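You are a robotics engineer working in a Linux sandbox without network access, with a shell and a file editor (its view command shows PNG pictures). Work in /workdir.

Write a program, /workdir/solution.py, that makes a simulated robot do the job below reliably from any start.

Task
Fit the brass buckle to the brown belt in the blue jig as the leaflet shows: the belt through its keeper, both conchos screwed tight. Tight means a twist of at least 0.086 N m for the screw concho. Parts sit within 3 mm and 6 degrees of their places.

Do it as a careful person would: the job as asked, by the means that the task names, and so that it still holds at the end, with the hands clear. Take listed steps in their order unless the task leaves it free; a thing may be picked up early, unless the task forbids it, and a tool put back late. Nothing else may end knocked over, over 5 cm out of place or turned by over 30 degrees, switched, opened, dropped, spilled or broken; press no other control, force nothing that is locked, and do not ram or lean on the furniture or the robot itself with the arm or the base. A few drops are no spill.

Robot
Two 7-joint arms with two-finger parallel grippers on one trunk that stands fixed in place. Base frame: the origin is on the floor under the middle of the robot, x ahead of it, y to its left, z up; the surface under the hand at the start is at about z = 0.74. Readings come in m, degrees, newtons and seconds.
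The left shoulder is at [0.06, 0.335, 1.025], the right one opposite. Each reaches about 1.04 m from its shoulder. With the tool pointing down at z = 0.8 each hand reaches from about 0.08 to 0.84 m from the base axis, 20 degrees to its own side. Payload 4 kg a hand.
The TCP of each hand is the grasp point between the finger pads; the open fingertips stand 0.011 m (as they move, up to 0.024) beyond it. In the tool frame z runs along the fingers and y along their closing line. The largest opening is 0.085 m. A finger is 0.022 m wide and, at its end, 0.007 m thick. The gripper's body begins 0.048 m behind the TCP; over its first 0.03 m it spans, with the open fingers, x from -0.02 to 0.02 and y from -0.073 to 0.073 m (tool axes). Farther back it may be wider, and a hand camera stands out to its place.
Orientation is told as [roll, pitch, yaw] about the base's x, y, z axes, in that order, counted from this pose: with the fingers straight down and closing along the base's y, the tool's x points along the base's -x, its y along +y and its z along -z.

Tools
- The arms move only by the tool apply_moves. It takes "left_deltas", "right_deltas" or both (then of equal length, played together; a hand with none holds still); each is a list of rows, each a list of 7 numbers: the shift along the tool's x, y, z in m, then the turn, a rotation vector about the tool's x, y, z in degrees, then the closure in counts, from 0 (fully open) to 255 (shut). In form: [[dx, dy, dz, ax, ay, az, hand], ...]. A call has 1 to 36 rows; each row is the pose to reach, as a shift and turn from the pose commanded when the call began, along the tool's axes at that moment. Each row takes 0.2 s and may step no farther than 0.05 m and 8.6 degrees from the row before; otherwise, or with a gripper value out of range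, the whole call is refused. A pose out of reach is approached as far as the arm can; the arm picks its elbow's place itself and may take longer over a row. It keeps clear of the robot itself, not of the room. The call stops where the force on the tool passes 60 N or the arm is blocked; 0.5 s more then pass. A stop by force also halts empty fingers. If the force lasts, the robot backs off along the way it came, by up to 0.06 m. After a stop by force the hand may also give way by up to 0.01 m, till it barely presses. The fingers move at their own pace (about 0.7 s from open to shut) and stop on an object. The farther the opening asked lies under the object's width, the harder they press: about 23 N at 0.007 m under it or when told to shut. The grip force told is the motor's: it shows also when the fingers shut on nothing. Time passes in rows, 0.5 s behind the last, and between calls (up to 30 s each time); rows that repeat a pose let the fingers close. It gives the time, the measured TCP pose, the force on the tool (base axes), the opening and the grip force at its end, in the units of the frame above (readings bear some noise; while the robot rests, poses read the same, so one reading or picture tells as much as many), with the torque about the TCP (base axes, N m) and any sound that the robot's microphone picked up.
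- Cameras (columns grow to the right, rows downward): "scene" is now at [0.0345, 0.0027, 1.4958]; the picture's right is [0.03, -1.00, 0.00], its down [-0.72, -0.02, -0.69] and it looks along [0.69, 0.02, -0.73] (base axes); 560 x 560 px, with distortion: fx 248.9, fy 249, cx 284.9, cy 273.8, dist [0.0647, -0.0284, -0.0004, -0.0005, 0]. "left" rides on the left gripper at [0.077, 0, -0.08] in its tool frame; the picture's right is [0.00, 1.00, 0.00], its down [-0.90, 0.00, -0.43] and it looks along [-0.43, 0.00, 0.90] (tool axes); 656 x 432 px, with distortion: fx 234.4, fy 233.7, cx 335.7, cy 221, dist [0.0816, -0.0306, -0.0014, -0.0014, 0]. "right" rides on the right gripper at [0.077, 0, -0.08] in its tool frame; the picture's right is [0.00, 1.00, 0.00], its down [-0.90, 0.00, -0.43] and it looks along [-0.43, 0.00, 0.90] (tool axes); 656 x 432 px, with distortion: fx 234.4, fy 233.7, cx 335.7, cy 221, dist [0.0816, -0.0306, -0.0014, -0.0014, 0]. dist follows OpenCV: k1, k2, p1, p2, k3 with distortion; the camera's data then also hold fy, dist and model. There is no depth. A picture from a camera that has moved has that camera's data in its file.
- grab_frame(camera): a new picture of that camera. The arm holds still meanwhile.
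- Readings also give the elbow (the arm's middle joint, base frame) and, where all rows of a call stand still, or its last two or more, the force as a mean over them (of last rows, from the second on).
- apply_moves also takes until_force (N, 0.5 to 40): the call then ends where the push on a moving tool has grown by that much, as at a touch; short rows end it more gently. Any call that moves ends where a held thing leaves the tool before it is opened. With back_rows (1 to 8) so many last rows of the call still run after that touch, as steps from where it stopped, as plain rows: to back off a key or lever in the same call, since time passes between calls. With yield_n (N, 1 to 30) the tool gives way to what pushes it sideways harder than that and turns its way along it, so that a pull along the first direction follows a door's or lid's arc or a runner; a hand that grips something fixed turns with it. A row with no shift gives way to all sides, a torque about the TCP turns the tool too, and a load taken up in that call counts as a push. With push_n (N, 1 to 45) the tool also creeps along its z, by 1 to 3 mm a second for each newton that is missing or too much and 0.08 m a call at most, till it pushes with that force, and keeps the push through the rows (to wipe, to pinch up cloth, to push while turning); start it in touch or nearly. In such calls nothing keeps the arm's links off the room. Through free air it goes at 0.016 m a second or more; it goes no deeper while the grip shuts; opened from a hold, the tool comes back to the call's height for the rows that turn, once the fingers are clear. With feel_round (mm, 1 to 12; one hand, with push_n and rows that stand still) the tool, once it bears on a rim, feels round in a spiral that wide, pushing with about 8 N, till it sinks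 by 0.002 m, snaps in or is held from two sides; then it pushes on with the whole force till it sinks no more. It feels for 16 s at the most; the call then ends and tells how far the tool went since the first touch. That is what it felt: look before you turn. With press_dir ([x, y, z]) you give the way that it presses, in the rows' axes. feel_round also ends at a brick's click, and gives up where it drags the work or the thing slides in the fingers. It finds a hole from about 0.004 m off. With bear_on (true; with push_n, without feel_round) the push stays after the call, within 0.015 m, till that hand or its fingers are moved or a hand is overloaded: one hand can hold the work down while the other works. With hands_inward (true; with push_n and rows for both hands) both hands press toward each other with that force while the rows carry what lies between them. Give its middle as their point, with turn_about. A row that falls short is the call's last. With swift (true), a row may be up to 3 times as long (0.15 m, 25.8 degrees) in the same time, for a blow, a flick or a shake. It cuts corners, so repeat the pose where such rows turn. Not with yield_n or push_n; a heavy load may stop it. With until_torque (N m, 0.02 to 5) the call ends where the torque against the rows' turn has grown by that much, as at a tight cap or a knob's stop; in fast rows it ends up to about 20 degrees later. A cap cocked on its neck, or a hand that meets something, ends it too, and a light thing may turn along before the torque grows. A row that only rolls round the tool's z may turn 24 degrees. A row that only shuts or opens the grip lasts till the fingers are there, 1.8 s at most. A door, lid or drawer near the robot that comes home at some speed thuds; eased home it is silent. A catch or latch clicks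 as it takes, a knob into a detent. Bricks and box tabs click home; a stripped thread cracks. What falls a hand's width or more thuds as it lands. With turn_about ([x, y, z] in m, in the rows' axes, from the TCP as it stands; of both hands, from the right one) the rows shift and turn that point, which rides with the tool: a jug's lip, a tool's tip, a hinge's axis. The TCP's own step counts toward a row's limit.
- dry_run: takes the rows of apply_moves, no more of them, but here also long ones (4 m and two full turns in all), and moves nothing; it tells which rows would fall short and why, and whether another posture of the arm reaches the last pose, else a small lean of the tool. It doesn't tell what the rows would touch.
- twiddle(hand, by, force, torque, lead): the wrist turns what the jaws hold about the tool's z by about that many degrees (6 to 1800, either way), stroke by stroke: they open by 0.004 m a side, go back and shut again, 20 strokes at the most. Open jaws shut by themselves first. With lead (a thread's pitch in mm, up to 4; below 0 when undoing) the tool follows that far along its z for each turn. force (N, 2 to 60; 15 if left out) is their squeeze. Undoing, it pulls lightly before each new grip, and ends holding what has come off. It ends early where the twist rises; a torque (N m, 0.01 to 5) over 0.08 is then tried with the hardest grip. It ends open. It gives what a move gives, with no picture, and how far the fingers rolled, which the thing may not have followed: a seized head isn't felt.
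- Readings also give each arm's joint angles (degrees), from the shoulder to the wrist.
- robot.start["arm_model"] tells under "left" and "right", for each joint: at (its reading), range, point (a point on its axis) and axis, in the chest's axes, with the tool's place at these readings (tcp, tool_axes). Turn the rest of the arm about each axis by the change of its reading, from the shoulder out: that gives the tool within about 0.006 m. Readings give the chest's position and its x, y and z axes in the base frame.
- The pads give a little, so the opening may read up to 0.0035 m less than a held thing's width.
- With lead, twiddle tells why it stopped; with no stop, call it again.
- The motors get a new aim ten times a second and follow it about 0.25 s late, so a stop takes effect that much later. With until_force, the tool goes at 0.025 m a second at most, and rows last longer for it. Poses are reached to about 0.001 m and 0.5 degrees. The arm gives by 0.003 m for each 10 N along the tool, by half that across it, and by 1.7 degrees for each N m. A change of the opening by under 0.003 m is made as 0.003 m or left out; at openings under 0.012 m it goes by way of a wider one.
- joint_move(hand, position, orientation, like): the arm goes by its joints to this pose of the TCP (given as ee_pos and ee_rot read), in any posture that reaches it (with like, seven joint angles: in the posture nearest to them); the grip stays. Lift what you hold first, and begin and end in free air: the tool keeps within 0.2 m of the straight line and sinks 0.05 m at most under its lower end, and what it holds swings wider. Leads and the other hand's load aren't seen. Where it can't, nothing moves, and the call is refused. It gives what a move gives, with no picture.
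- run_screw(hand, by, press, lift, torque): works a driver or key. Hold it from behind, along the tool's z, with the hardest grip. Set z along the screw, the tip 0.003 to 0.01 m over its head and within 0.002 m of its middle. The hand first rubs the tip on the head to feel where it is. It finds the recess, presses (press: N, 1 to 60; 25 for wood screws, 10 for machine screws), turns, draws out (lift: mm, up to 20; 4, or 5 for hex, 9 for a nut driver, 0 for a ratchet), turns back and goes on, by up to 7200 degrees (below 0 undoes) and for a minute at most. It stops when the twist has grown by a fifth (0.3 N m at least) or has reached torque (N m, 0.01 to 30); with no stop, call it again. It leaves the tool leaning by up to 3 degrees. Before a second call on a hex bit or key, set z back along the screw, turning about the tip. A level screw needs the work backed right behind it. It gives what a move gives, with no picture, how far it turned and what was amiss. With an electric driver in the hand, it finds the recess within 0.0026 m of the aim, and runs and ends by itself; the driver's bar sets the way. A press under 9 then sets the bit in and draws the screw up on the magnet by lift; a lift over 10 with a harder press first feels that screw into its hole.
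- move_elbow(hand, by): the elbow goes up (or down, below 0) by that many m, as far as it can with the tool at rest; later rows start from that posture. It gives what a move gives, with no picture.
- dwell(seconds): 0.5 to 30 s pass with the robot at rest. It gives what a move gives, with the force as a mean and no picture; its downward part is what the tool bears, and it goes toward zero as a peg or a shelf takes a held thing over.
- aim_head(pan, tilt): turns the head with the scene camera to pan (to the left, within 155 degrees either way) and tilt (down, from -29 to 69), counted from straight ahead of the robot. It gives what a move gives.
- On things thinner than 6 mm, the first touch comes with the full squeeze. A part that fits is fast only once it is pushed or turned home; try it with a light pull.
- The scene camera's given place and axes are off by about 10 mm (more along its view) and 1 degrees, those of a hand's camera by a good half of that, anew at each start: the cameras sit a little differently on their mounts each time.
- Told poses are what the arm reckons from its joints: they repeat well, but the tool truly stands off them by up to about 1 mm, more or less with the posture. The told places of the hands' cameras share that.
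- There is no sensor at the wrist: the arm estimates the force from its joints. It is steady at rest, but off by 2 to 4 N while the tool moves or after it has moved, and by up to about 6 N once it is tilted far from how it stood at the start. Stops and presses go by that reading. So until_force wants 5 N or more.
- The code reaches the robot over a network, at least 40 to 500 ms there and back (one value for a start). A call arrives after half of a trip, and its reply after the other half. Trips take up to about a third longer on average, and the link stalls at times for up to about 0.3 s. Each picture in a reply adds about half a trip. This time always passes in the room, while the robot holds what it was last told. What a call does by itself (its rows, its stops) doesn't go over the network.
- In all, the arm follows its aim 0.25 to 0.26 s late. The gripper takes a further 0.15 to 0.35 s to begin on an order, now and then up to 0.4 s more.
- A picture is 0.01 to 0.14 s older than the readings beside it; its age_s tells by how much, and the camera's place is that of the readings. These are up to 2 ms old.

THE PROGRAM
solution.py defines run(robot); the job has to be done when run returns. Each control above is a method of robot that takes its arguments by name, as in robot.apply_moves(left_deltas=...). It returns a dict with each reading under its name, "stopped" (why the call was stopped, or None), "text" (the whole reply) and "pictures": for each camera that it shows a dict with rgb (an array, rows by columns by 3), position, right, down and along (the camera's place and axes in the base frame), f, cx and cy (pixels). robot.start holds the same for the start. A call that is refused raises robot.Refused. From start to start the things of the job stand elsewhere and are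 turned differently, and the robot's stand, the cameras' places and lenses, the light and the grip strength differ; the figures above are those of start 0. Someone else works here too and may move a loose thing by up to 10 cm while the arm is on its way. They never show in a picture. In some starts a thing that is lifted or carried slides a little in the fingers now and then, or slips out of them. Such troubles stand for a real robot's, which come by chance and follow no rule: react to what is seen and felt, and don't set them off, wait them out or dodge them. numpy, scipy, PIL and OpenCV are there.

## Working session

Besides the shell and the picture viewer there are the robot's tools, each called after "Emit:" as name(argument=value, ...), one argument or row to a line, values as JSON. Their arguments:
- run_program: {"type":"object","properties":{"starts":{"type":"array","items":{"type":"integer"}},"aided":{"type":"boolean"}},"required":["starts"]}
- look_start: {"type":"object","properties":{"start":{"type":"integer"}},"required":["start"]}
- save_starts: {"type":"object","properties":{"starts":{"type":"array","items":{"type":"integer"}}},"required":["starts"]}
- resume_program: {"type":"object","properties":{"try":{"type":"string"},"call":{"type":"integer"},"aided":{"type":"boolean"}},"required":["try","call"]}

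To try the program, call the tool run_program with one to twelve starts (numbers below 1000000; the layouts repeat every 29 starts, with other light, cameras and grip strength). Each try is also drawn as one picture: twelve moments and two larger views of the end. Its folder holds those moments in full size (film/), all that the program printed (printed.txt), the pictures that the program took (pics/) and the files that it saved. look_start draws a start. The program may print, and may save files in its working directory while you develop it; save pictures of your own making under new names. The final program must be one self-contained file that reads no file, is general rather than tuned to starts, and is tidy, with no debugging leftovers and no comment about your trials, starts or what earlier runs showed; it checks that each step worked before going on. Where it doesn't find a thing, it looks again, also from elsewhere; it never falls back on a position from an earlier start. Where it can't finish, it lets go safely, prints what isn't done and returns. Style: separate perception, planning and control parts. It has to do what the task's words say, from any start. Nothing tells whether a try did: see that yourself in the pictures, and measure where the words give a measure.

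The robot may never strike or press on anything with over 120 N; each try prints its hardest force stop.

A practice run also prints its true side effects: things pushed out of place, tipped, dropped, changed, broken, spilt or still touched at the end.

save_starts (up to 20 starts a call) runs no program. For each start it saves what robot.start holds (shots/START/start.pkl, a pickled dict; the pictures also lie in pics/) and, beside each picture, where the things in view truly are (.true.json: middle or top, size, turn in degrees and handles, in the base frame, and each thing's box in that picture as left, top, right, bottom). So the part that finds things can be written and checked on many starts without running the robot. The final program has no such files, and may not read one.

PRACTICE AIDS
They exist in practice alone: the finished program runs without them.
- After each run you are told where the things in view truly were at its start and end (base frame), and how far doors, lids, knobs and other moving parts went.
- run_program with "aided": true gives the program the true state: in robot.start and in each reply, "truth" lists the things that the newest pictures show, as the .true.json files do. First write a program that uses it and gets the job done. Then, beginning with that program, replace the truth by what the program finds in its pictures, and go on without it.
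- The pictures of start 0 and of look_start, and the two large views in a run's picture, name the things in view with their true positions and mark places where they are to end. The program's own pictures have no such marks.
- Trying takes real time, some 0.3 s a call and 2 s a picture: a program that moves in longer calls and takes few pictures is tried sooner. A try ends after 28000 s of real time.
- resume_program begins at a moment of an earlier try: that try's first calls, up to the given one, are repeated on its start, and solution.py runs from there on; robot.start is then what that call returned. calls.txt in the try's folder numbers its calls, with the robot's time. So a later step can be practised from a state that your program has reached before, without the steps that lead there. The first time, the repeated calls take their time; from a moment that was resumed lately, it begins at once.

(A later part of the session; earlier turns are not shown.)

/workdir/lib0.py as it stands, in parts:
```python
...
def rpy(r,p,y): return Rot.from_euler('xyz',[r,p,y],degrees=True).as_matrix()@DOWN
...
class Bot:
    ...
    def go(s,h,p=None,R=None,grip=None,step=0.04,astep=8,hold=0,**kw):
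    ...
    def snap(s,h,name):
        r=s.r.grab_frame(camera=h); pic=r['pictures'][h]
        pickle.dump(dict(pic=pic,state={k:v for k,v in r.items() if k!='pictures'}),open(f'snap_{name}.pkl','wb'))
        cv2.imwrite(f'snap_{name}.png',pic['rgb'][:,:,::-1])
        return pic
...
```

Emit:
run_program(
  starts=[0],
  aided=true,
)

```text
start 0: the program ran to its end; ended at 24 s after 19 calls; force stops 0; side effects: none; picture: runs/003_start0/film.png
truly, at the start (base frame, m): brass buckle middle [0.561, 0.2, 0.744], turned -167.0 degrees; belt keeper middle [0.662, 0.275, 0.747], turned 11.0 degrees; drilled belt strap middle [0.511, -0.033, 0.773], turned -110.0 degrees; screw concho middle [0.705, -0.214, 0.758], turned -90.0 degrees; screw concho middle [0.705, -0.266, 0.758], turned -90.0 degrees; brass buckle prong middle [0.604, 0.21, 0.751], turned to -0.0 degrees (shut 0.0, open 75.0)
truly, at the end (base frame, m): brass buckle middle [0.561, 0.2, 0.744], turned -167.0 degrees; belt keeper middle [0.662, 0.275, 0.747], turned 11.0 degrees; drilled belt strap middle [0.511, -0.033, 0.773], turned -110.0 degrees; screw concho middle [0.705, -0.214, 0.758], turned -90.0 degrees; screw concho middle [0.705, -0.266, 0.758], turned -90.0 degrees; brass buckle prong middle [0.604, 0.21, 0.751], turned to -0.0 degrees (shut 0.0, open 75.0); thumb nut middle [0.605, 0.475, 0.747], turned -90.0 degrees; drive punch middle [0.77, 0.423, 0.782], turned -90.0 degrees; drive punch middle [0.77, 0.459, 0.782], turned -90.0 degrees; drive punch middle [0.77, 0.495, 0.782], turned -90.0 degrees; thumb nut middle [0.605, 0.55, 0.747], turned -90.0 degrees; stop pin middle [0.68, 0.545, 0.761], turned -90.0 degrees; drive punch middle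 [0.77, 0.531, 0.782], turned -90.0 degrees; drive punch middle [0.77, 0.567, 0.782], turned -90.0 degrees
truly, parts that move: brass buckle prong turns from 0 (shut) to 75 (open) degrees: -0 at the start, -0 to -0 on the way, -0 at the end
2 t 2.9
clock: 2.9
left_ee_pos: [0.4499, 0.3992, 1.0495]
left_ee_rot: [-0.1, -0.1, 0.1]
left_ft_force: [0.9, 0.3, -1.0]
left_ft_torque: [0.02, 0.08, -0.01]
left_opening: 0.0852
left_gripper_force: 0.1
left_joint angles: [-47.2, 18.9, -50.3, 90.4, 14.7, 77.6, 175.2]
left_elbow: [0.144, 0.4319, 1.4248]
right_ee_pos: [0.4249, -0.1753, 1.0753]
right_ee_rot: [0.0, 0.0, 0.0]
right_ft_force: [1.1, -0.2, 1.2]
right_ft_torque: [0.03, 0.14, -0.04]
right_opening: 0.0852
right_gripper_force: 0.0
right_joint angles: [-12.5, 17.3, -47.8, 86.5, 12.9, 81.8, 144.1]
right_elbow: [0.1761, -0.363, 1.428]
left joints allow a turn about the tool's z of: [50.0, -360.0]
chest position: [0.0, 0.0001, 1.0247]
chest axes: [[1.0, 0.0, 0.0], [0.0, 1.0, 0.0], [0.0, 0.0, 1.0]]
head pan, tilt: [1.7, 46.5]
dict_keys(['stopped', 'text', 'clock', 'left_ee_pos', 'left_ee_rot', 'left_ft_force', 'left_ft_torque', 'left_opening', 'left_gripper_force', 'left_joint angles', 'left_elbow', 'right_ee_pos', 'right_ee_rot', 'right_ft_force', 'right_ft_torque', 'right_opening', 'right_gripper_force', 'right_joint angles', 'right_elbow', "left joints allow a turn about the tool's z of", 'chest position', 'chest axes', 'head pan, tilt', 'truth', 'pictures']) dict_keys([])
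right go [ 0.711  -0.08    0.9969] [  0.  -44.5   0. ] -> [ 0.7109 -0.0788  0.9971] [0.2, -44.3, 0.1] F [0.6, 1.0, 2.1] open 0.0852 t 5.1
right go [ 0.7708 -0.08    0.973 ] [  0.  -42.5   0. ] -> [ 0.7712 -0.0806  0.9737] [0.0, -42.6, -0.2] F [-0.4, 1.7, 2.0] open 0.0852 t 6.3
right go [ 0.6  -0.08  0.95] [0. 0. 0.] -> [ 0.5997 -0.0807  0.9495] [-0.1, -0.2, 0.1] F [0.7, 0.0, 0.1] open 0.0852 t 8.5
right go [ 0.7  -0.03  0.85] [0. 0. 0.] -> [ 0.7005 -0.0298  0.8498] [-0.1, 0.2, 0.1] F [0.7, 0.0, 1.2] open 0.0852 t 10.0
right go [ 0.7  -0.03  0.8 ] [0. 0. 0.] -> [ 0.6999 -0.0304  0.7996] [-0.1, 0.1, 0.0] F [0.5, 0.0, 0.2] open 0.0852 t 11.2
right go [ 0.7  -0.24  0.8 ] [0. 0. 0.] -> [ 0.699  -0.2391  0.8   ] [0.4, -0.1, 0.0] F [1.0, 0.1, 0.9] open 0.0852 t 13.2
right go [ 0.55 -0.03  0.86] [0. 0. 0.] -> [ 0.5511 -0.03    0.8582] [-0.1, -0.3, -0.2] F [1.3, -1.3, 1.4] open 0.0852 t 15.4
right go [ 0.45 -0.3   1.  ] [0. 0. 0.] -> [ 0.4494 -0.3     1.0012] [0.1, -0.1, 0.0] F [0.4, 0.7, 1.0] open 0.0852 t 18.1
left go [0.66  0.275 0.79 ] [0. 0. 0.] -> [0.6602 0.277  0.7917] [-0.1, -0.1, 0.1] F [1.1, -0.2, 0.4] open 0.0852 t 21.2
left go [0.58 0.2  0.8 ] [0. 0. 0.] -> [0.5796 0.1987 0.7989] [0.1, 0.2, -0.3] F [0.3, 0.1, 0.0] open 0.0852 t 23.6
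```

```bash
cd /workdir; ls -R runs/003_start0; cat runs/003_start0/calls.txt | cut -c1-200; python3 -c "
import cv2,glob
for n in ['leaf0','leaf1']:
    f=glob.glob(f'runs/003_start0/**/snap_{n}.png',recursive=True)[0]
    im=cv2.imread(f)[::-1,::-1]
    cv2.imwrite(f'v/{n}.png',cv2.resize(im,None,fx=2.5,fy=2.5,interpolation=cv2.INTER_CUBIC))
"
```

```text
runs/003_start0:
calls.txt
film
film.png
pics
printed.txt
snap_belt.pkl
snap_belt.png
snap_buckle.pkl
snap_buckle.png
snap_con.pkl
snap_con.png
snap_jig0.pkl
snap_jig0.png
snap_jig1.pkl
snap_jig1.png
snap_keeper.pkl
snap_keeper.png
snap_leaf0.pkl
snap_leaf0.png
snap_leaf1.pkl
snap_leaf1.png
solution.py

runs/003_start0/film:
00_0s.png
01_0s.png
02_5s.png
03_5s.png
04_10s.png
05_10s.png
06_15s.png
07_15s.png
08_21s.png
09_21s.png
10_24s.png
11_24s.png

runs/003_start0/pics:
000_left.json
000_left.png
000_right.json
000_right.png
000_scene.json
000_scene.png
004_right.json
004_right.png
006_right.json
006_right.png
009_right.json
009_right.png
012_right.json
012_right.png
014_right.json
014_right.png
017_right.json
017_right.png
021_left.json
021_left.png
023_left.json
023_left.png
1 2.9 s apply_moves
2 5.1 s apply_moves
3 5.2 s grab_frame
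4 6.3 s apply_moves
5 6.5 s grab_frame
6 8.5 s apply_moves
7 10.0 s apply_moves
8 10.1 s grab_frame
9 11.2 s apply_moves
10 11.3 s grab_frame
11 13.2 s apply_moves
12 13.4 s grab_frame
13 15.4 s apply_moves
14 15.6 s grab_frame
15 18.1 s apply_moves
16 21.2 s apply_moves
17 21.4 s grab_frame
18 23.6 s apply_moves
19 23.7 s grab_frame
```

View /workdir/v/leaf1.png

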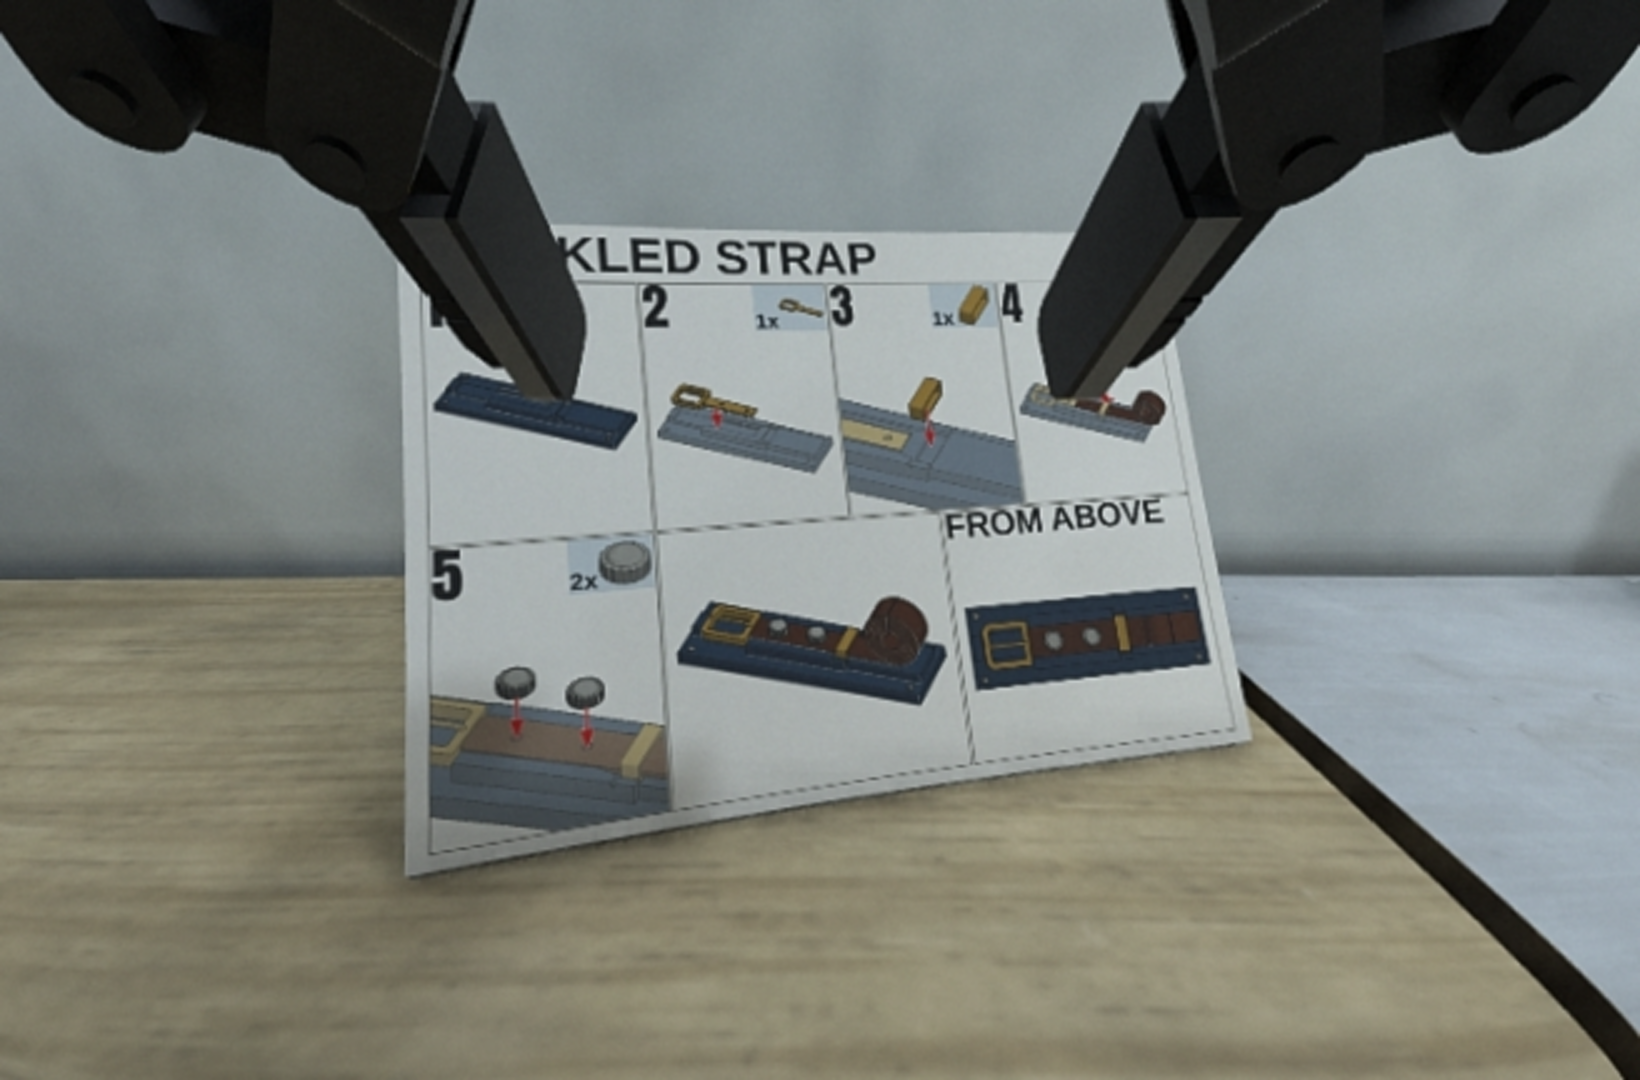

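```bash
cd /workdir; cat > up.py <<'E'
import cv2,sys
# up.py in out scale [x0 y0 x1 y1]  (rot 180 first)
im=cv2.imread(sys.argv[1])
if len(sys.argv)>4:
    x0,y0,x1,y1=map(int,sys.argv[4:8]); im=im[y0:y1,x0:x1]
s=float(sys.argv[3])
cv2.imwrite(sys.argv[2],cv2.resize(im,None,fx=s,fy=s,interpolation=cv2.INTER_CUBIC))
E
for n in jig0 jig1 con belt keeper buckle; do python3 up.py runs/003_start0/snap_$n.png v/$n.png 2.4; done
```

```text
(no output)
```

View /workdir/v/jig1.png

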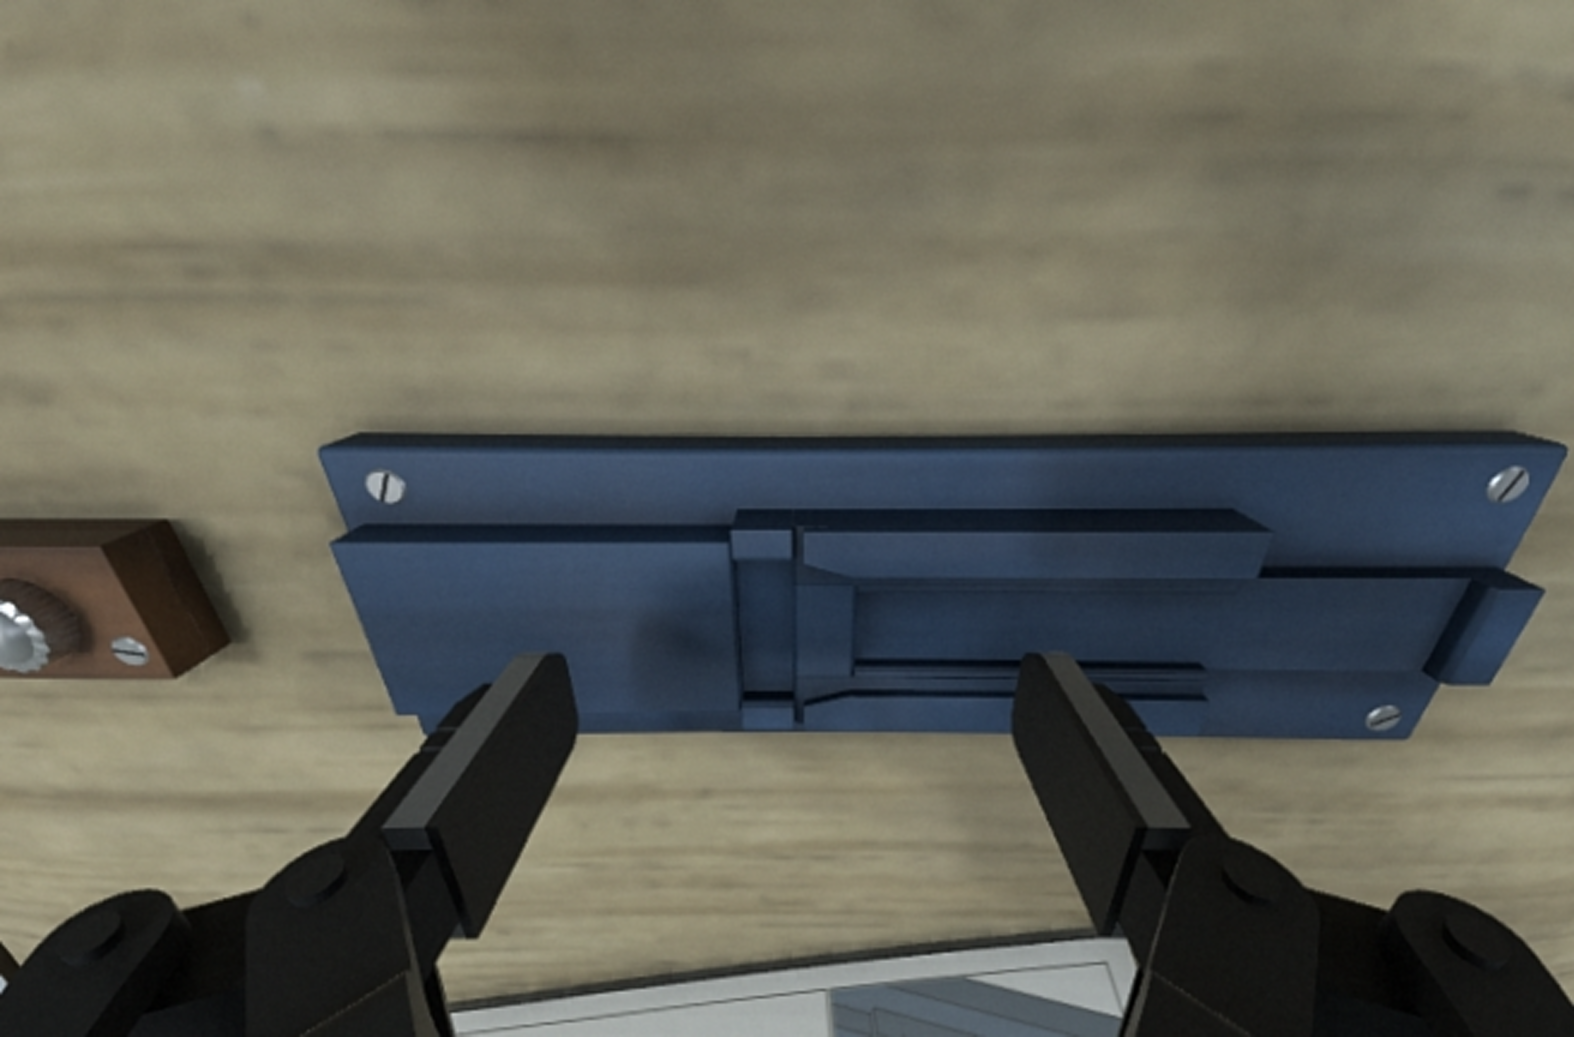

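View /workdir/v/buckle.png

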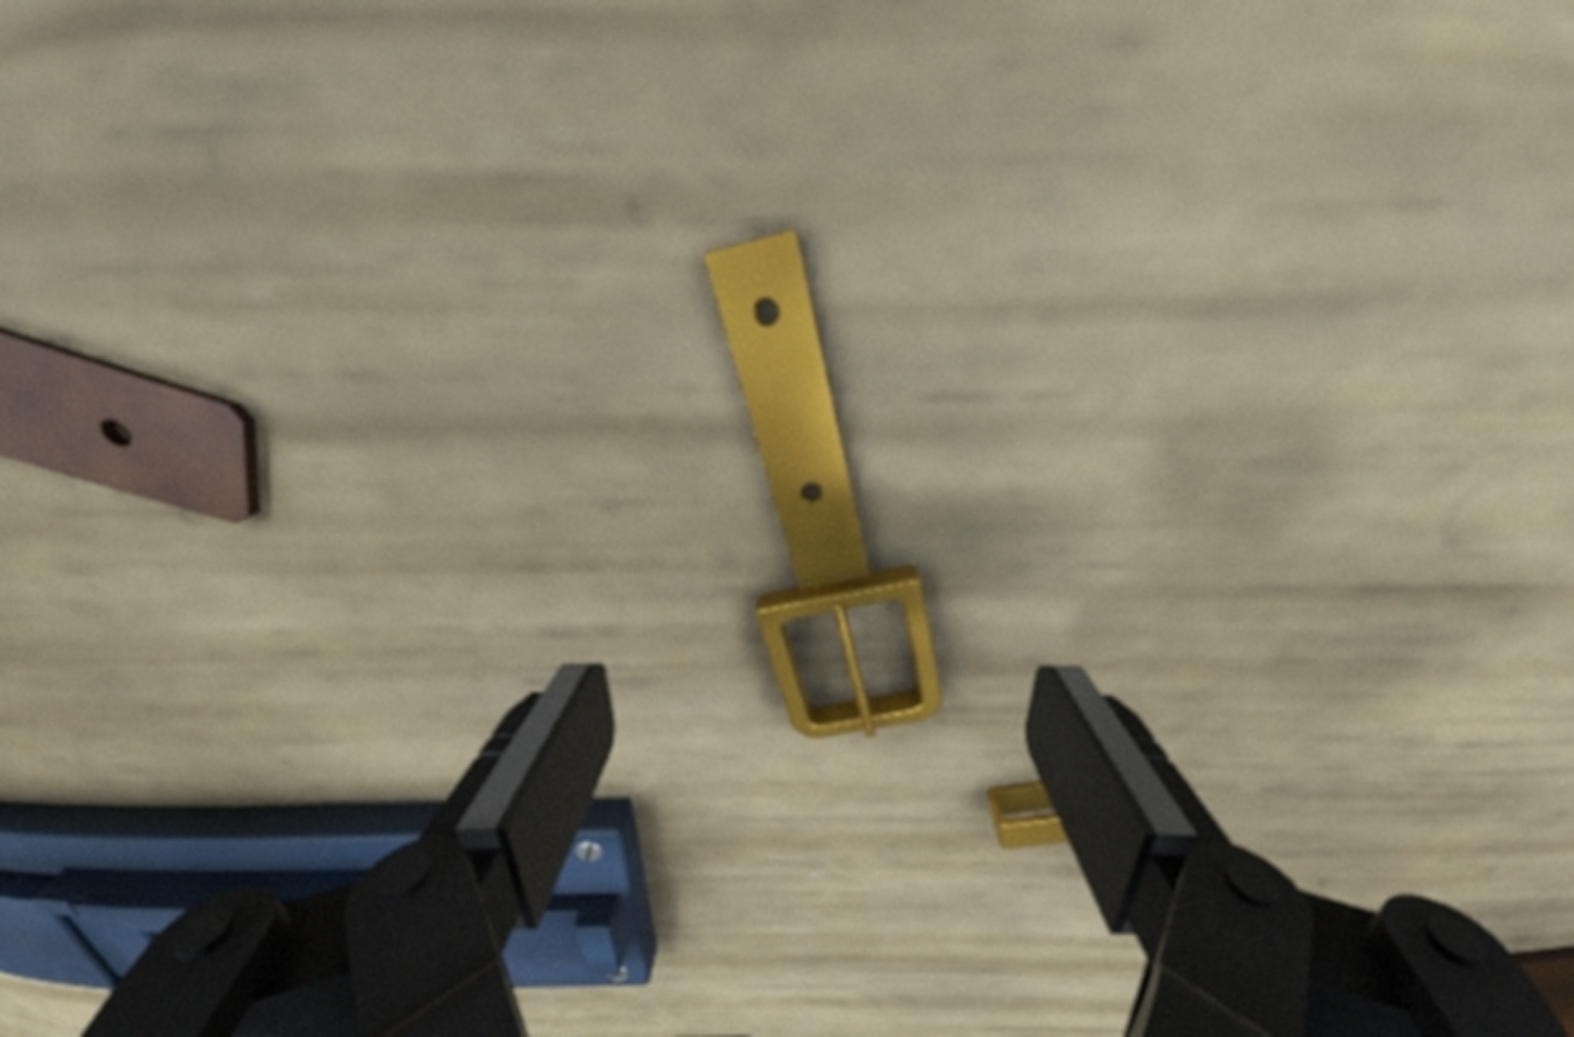

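View /workdir/v/belt.png

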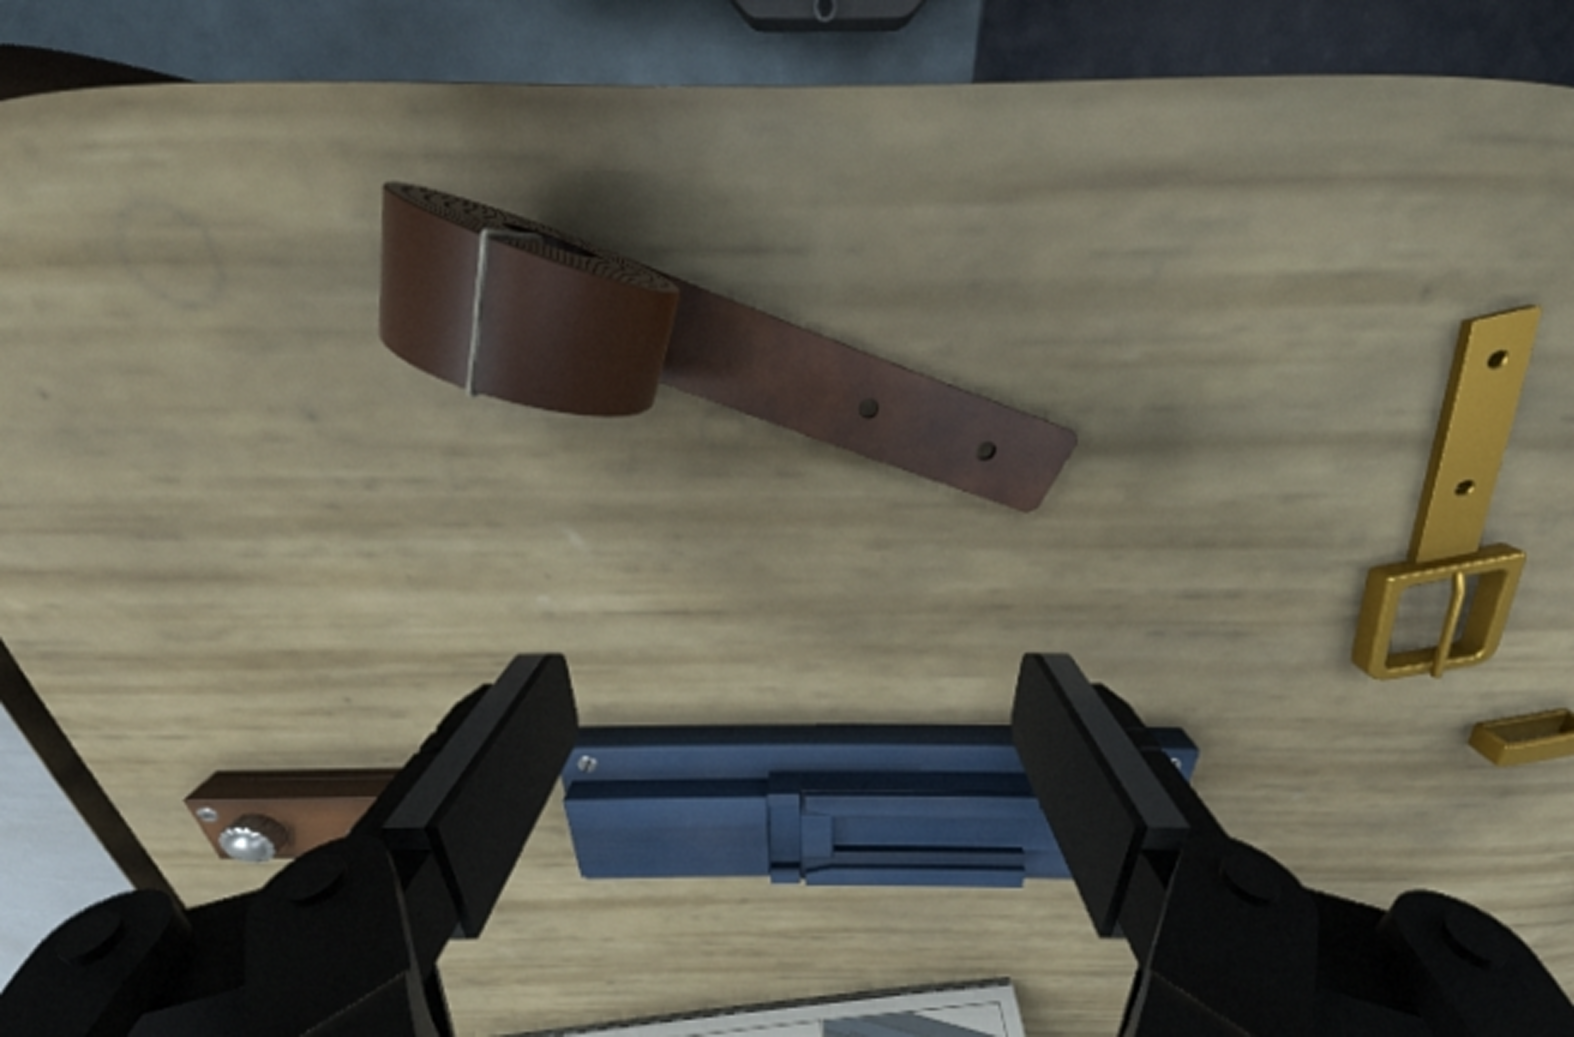

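View /workdir/v/con.png

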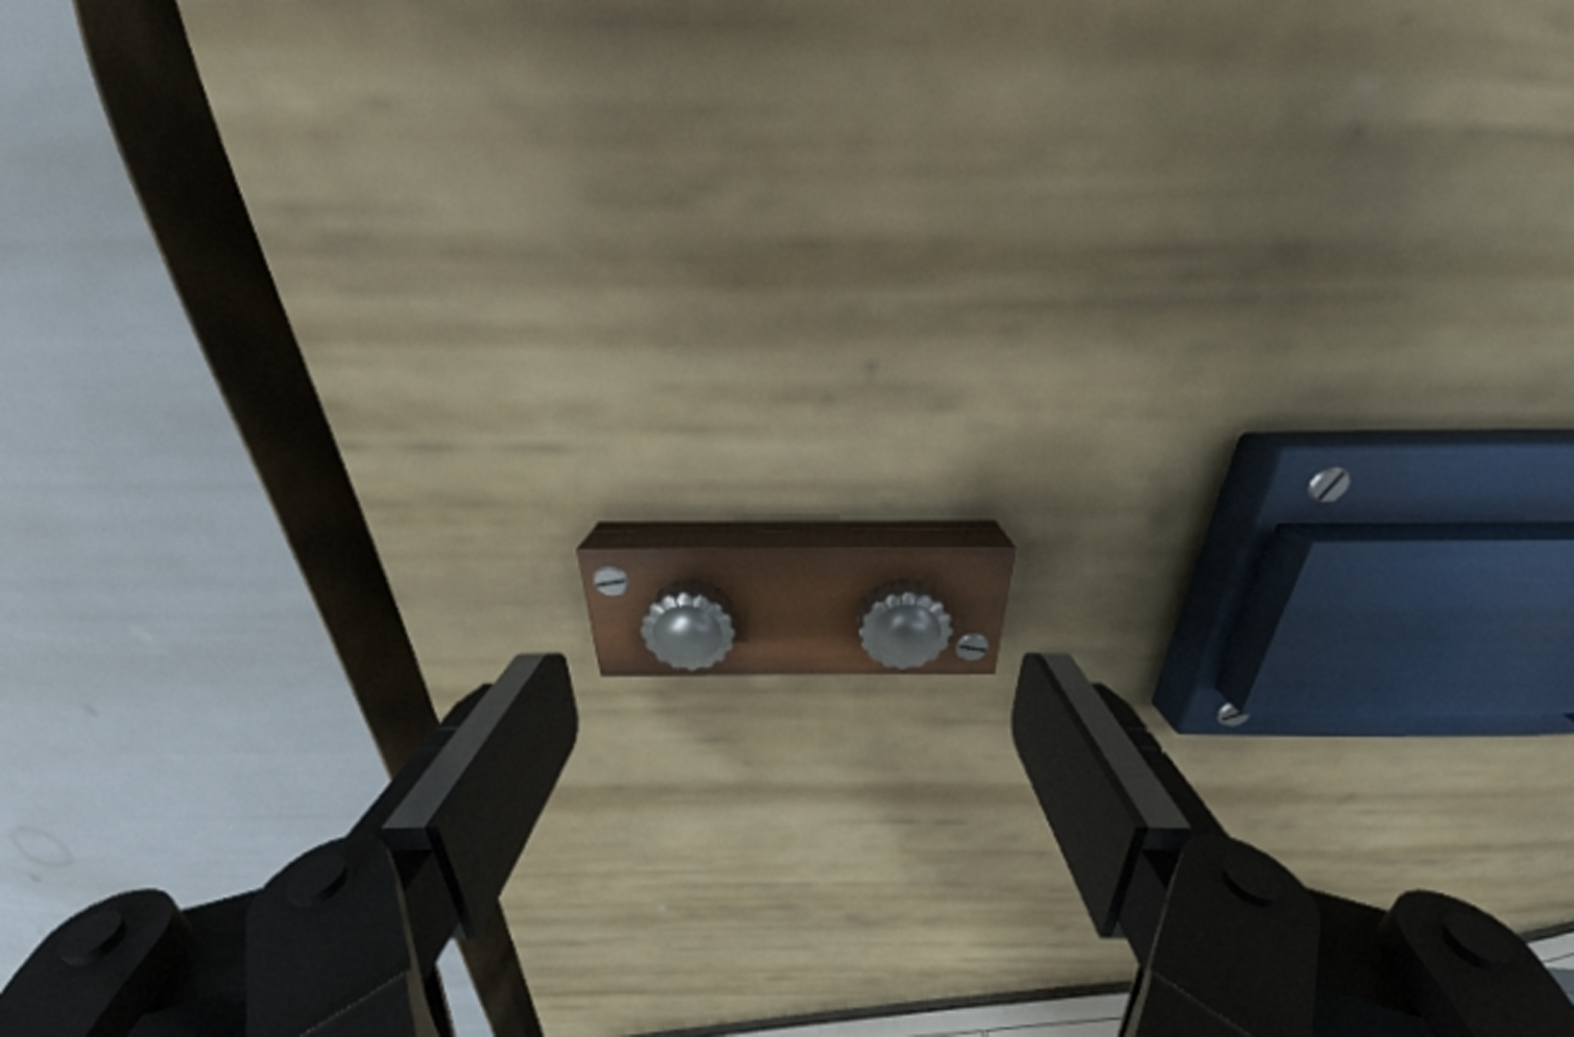

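View /workdir/runs/003_start0/film.png

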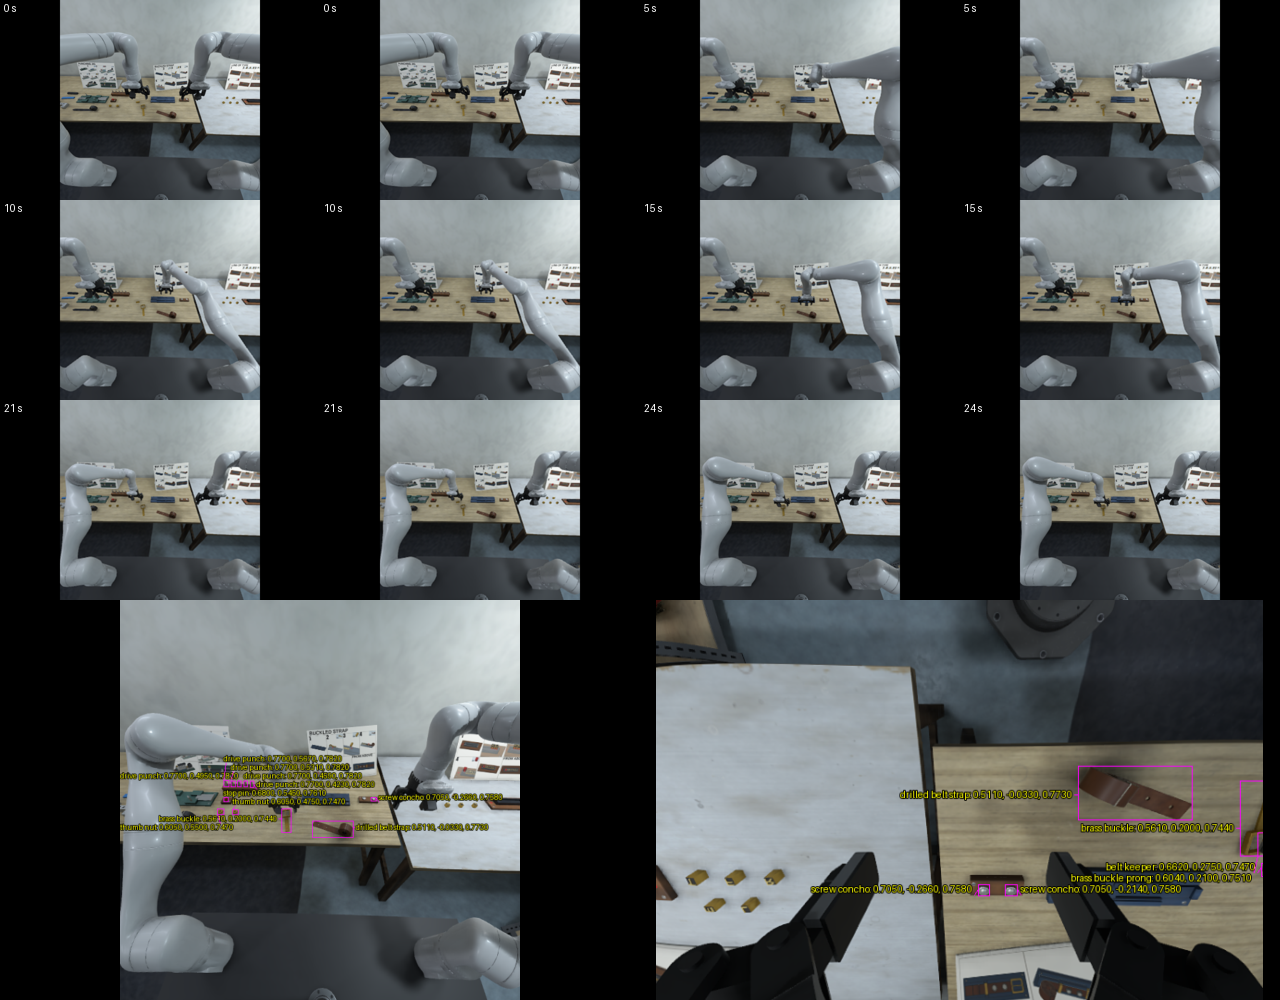

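```bash
cd /workdir; cat > body.py <<'E'
def tool(yaw,tilt,roll=0):
    # tilt>0: camera side goes down
    return rpy(0,0,yaw)@Rot.from_euler('yx',[tilt,roll],degrees=True).as_matrix()
def run(robot):
    b=Bot(robot)
    b.go('left',[0.45,0.45,1.05])
    k=0
    J=np.array([0.705,-0.03,0.76])
    for yaw,tilt,off in [(0,0,[0,0,.09]),(0,0,[0.02,0.06,.04]),(0,0,[0.02,-0.04,.04]),(0,0,[0.06,0.0,.045]),(0,25,[0.02,0.0,.04]),(0,25,[0.02,0.07,.04]),(0,25,[0.02,-0.07,.04]),(0,25,[0.02,-0.2,.04]),(0,45,[0.02,-0.2,.06]),(0,45,[0.03,0,.06]),(0,-20,[0,0,.07]),
                         (45,0,[0,0,.08]),(90,0,[0,0.02,.08]),(90,0,[0,0.04,.04]),(90,0,[0,0.11,.04]),(90,30,[0,0.04,.05]),(90,30,[0,0.1,.05]),(90,-20,[0,0.0,.07]),
                         (0,0,[0,0,.12]),(-45,0,[0,0,.08]),(-90,0,[0,-0.02,.08]),(-90,0,[0,-0.04,.04]),(-90,0,[0,0.03,.04]),(-90,30,[0,-0.04,.05]),(-90,30,[0,0.02,.05]),(-90,45,[0,0.0,.07]),(-90,-20,[0,0.0,.07]),(-60,0,[0,-0.05,.1]),(0,0,[0,-0.1,.12])]:
        r=b.go('right',J+off,tool(yaw,tilt)); print(r['right_joint angles'], r.get("right joints allow a turn about the tool's z of")); b.snap('right',f'j{k:02d}'); k+=1
    b.go('right',[0.55,-0.1,0.95],tool(0,0))
    B=np.array([0.511,-0.033,0.76]);k=0
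    for yaw,tilt,off in [(-20,0,[0,0,.1]),(-20,40,[0.02,-0.05,.08]),(-20,45,[0.02,0.06,.06]),(-20,0,[0.05,0.04,.04]),(-110,0,[0,-0.03,.1])]:
        b.go('right',B+off,tool(yaw,tilt)); b.snap('right',f'b{k:02d}'); k+=1
    b.go('right',[0.55,0.1,0.92],tool(0,0))
    K=np.array([0.662,0.275,0.75]);k=0
    b.go('left',[0.3,0.6,1.1])
    for yaw,tilt,off in [(11,0,[-0.1,-0.08,.04]),(11,0,[-0.04,-0.08,.04]),(11,0,[0.02,0,.04]),(11,45,[0.04,0,.06]),(50,30,[0.02,0,.05]),(100,30,[-0.1,-0.06,.05]),(100,0,[-0.1,-0.04,.04])]:
        b.go('right',K+off,tool(yaw,tilt)); b.snap('right',f'k{k:02d}'); k+=1
E
cat lib0.py body.py > solution.py
```

```text
(no output)
```

Emit:
run_program(
  starts=[0],
  aided=true,
)

```text
start 0: the program ran to its end; ended at 77 s after 86 calls; force stops 0; side effects: none; picture: runs/004_start0/film.png
truly, at the start (base frame, m): brass buckle middle [0.561, 0.2, 0.744], turned -167.0 degrees; belt keeper middle [0.662, 0.275, 0.747], turned 11.0 degrees; drilled belt strap middle [0.511, -0.033, 0.773], turned -110.0 degrees; screw concho middle [0.705, -0.214, 0.758], turned -90.0 degrees; screw concho middle [0.705, -0.266, 0.758], turned -90.0 degrees; brass buckle prong middle [0.604, 0.21, 0.751], turned to -0.0 degrees (shut 0.0, open 75.0)
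truly, at the end (base frame, m): brass buckle middle [0.561, 0.2, 0.744], turned -167.0 degrees; belt keeper middle [0.662, 0.275, 0.747], turned 11.0 degrees; drilled belt strap middle [0.511, -0.033, 0.773], turned -110.0 degrees; screw concho middle [0.705, -0.214, 0.758], turned -90.0 degrees; screw concho middle [0.705, -0.266, 0.758], turned -90.0 degrees; brass buckle prong middle [0.604, 0.21, 0.751], turned to -0.0 degrees (shut 0.0, open 75.0); thumb nut middle [0.605, 0.475, 0.747], turned -90.0 degrees; drive punch middle [0.77, 0.423, 0.782], turned -90.0 degrees; drive punch middle [0.77, 0.459, 0.782], turned -90.0 degrees; thumb nut middle [0.605, 0.55, 0.747], turned -90.0 degrees; drive punch middle [0.77, 0.495, 0.782], turned -90.0 degrees; stop pin middle [0.68, 0.545, 0.761], turned -90.0 degrees; drive punch middle [0.77, 0.531, 0.782], turned -90.0 degrees; drive punch middle [0.77, 0.567, 0.782], turned -90.0 degrees
truly, parts that move: brass buckle prong turns from 0 (shut) to 75 (open) degrees: -0 at the start, -0 to -0 on the way, -0 at the end
 51.7] [280.0, -120.0]
right go [ 0.705 -0.03   0.83 ] [  0. -20. -90.] -> [ 0.7039 -0.0307  0.8302] [0.2, -7.2, -89.7] F [0.2, 0.3, 0.6] open 0.0852 t 44.6
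[28.1, 82.2, -88.5, 1.1, 94.9, 101.1, 62.1] [230.0, -110.0]
right go [ 0.705 -0.08   0.86 ] [  0.   0. -60.] -> [ 0.7046 -0.08    0.8595] [0.1, 0.0, -60.0] F [0.7, 0.9, 0.5] open 0.0852 t 46.4
[8.6, 80.3, -95.4, 31.4, 89.5, 101.0, 79.5] [250.0, -90.0]
right go [ 0.705 -0.13   0.88 ] [0. 0. 0.] -> [ 0.7049 -0.1291  0.88  ] [0.0, 0.0, 0.0] F [1.1, 0.9, 1.6] open 0.0852 t 49.0
[2.3, 78.8, -96.8, 37.0, 88.6, 103.0, 139.9] [310.0, -30.0]
right go [ 0.55 -0.1   0.95] [0. 0. 0.] -> [ 0.5512 -0.101   0.9504] [0.0, -0.2, -0.1] F [0.5, -0.8, 0.2] open 0.0852 t 50.9
right go [ 0.511 -0.033  0.86 ] [  0.   0. -20.] -> [ 0.5101 -0.0323  0.8593] [-0.4, 0.0, -20.0] F [-0.2, 0.6, 0.5] open 0.0852 t 52.4
right go [ 0.531 -0.083  0.84 ] [  0.  40. -20.] -> [ 0.53   -0.083   0.8408] [0.6, 40.3, -19.6] F [1.7, -0.1, 0.5] open 0.0852 t 54.4
right go [0.531 0.027 0.82 ] [  0.  45. -20.] -> [0.5313 0.0264 0.8197] [0.0, 44.8, -20.0] F [1.1, -1.1, 0.7] open 0.0852 t 57.3
right go [0.561 0.007 0.8  ] [  0.   0. -20.] -> [0.5618 0.0073 0.7994] [-0.3, 0.1, -19.9] F [0.4, 0.8, 1.6] open 0.0852 t 59.6
right go [ 0.511 -0.063  0.86 ] [   0.    0. -110.] -> [ 0.5102 -0.063   0.8599] [0.0, 0.2, -110.1] F [1.3, 0.5, 0.8] open 0.0852 t 62.9
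right go [0.55 0.1  0.92] [0. 0. 0.] -> [0.5507 0.1002 0.9192] [0.0, 0.3, 0.4] F [-0.8, -0.4, 1.2] open 0.0852 t 66.5
left go [0.3 0.6 1.1] [-0.1 -0.1  0.1] -> [0.2991 0.6004 1.099 ] [-0.2, -0.2, 0.1] F [0.0, 0.8, -0.6] open 0.0852 t 68.5
right go [0.562 0.195 0.79 ] [ 0.  0. 11.] -> [0.5631 0.1946 0.79  ] [-0.5, -0.2, 10.9] F [0.3, -0.4, 0.0] open 0.0852 t 70.1
right go [0.622 0.195 0.79 ] [ 0.  0. 11.] -> [0.5728 0.1938 0.7897] [0.1, -0.4, 10.9] F [1.8, -0.1, 0.2] open 0.0852 t 71.5
right go [0.682 0.275 0.79 ] [ 0.  0. 11.] -> [0.574  0.1946 0.7898] [0.2, -0.5, 10.9] F [1.6, 1.5, 1.2] open 0.0852 t 72.5
right go [0.702 0.275 0.81 ] [ 0. 45. 11.] -> [0.5744 0.1948 0.7901] [0.3, -0.6, 10.9] F [1.3, 1.0, 1.1] open 0.0852 t 73.5
right go [0.682 0.275 0.8  ] [-0. 30. 50.] -> [0.5743 0.1948 0.79  ] [0.3, -0.6, 10.9] F [1.2, 1.1, 1.0] open 0.0852 t 74.5
right go [0.562 0.215 0.8  ] [  0.  30. 100.] -> [0.5733 0.1936 0.7898] [0.4, -0.1, 12.4] F [0.7, -0.3, 1.6] open 0.0852 t 75.5
right go [0.562 0.235 0.79 ] [  0.   0. 100.] -> [0.5696 0.2    0.7894] [0.4, -0.7, 28.6] F [0.6, 0.0, 0.8] open 0.0852 t 76.9
```

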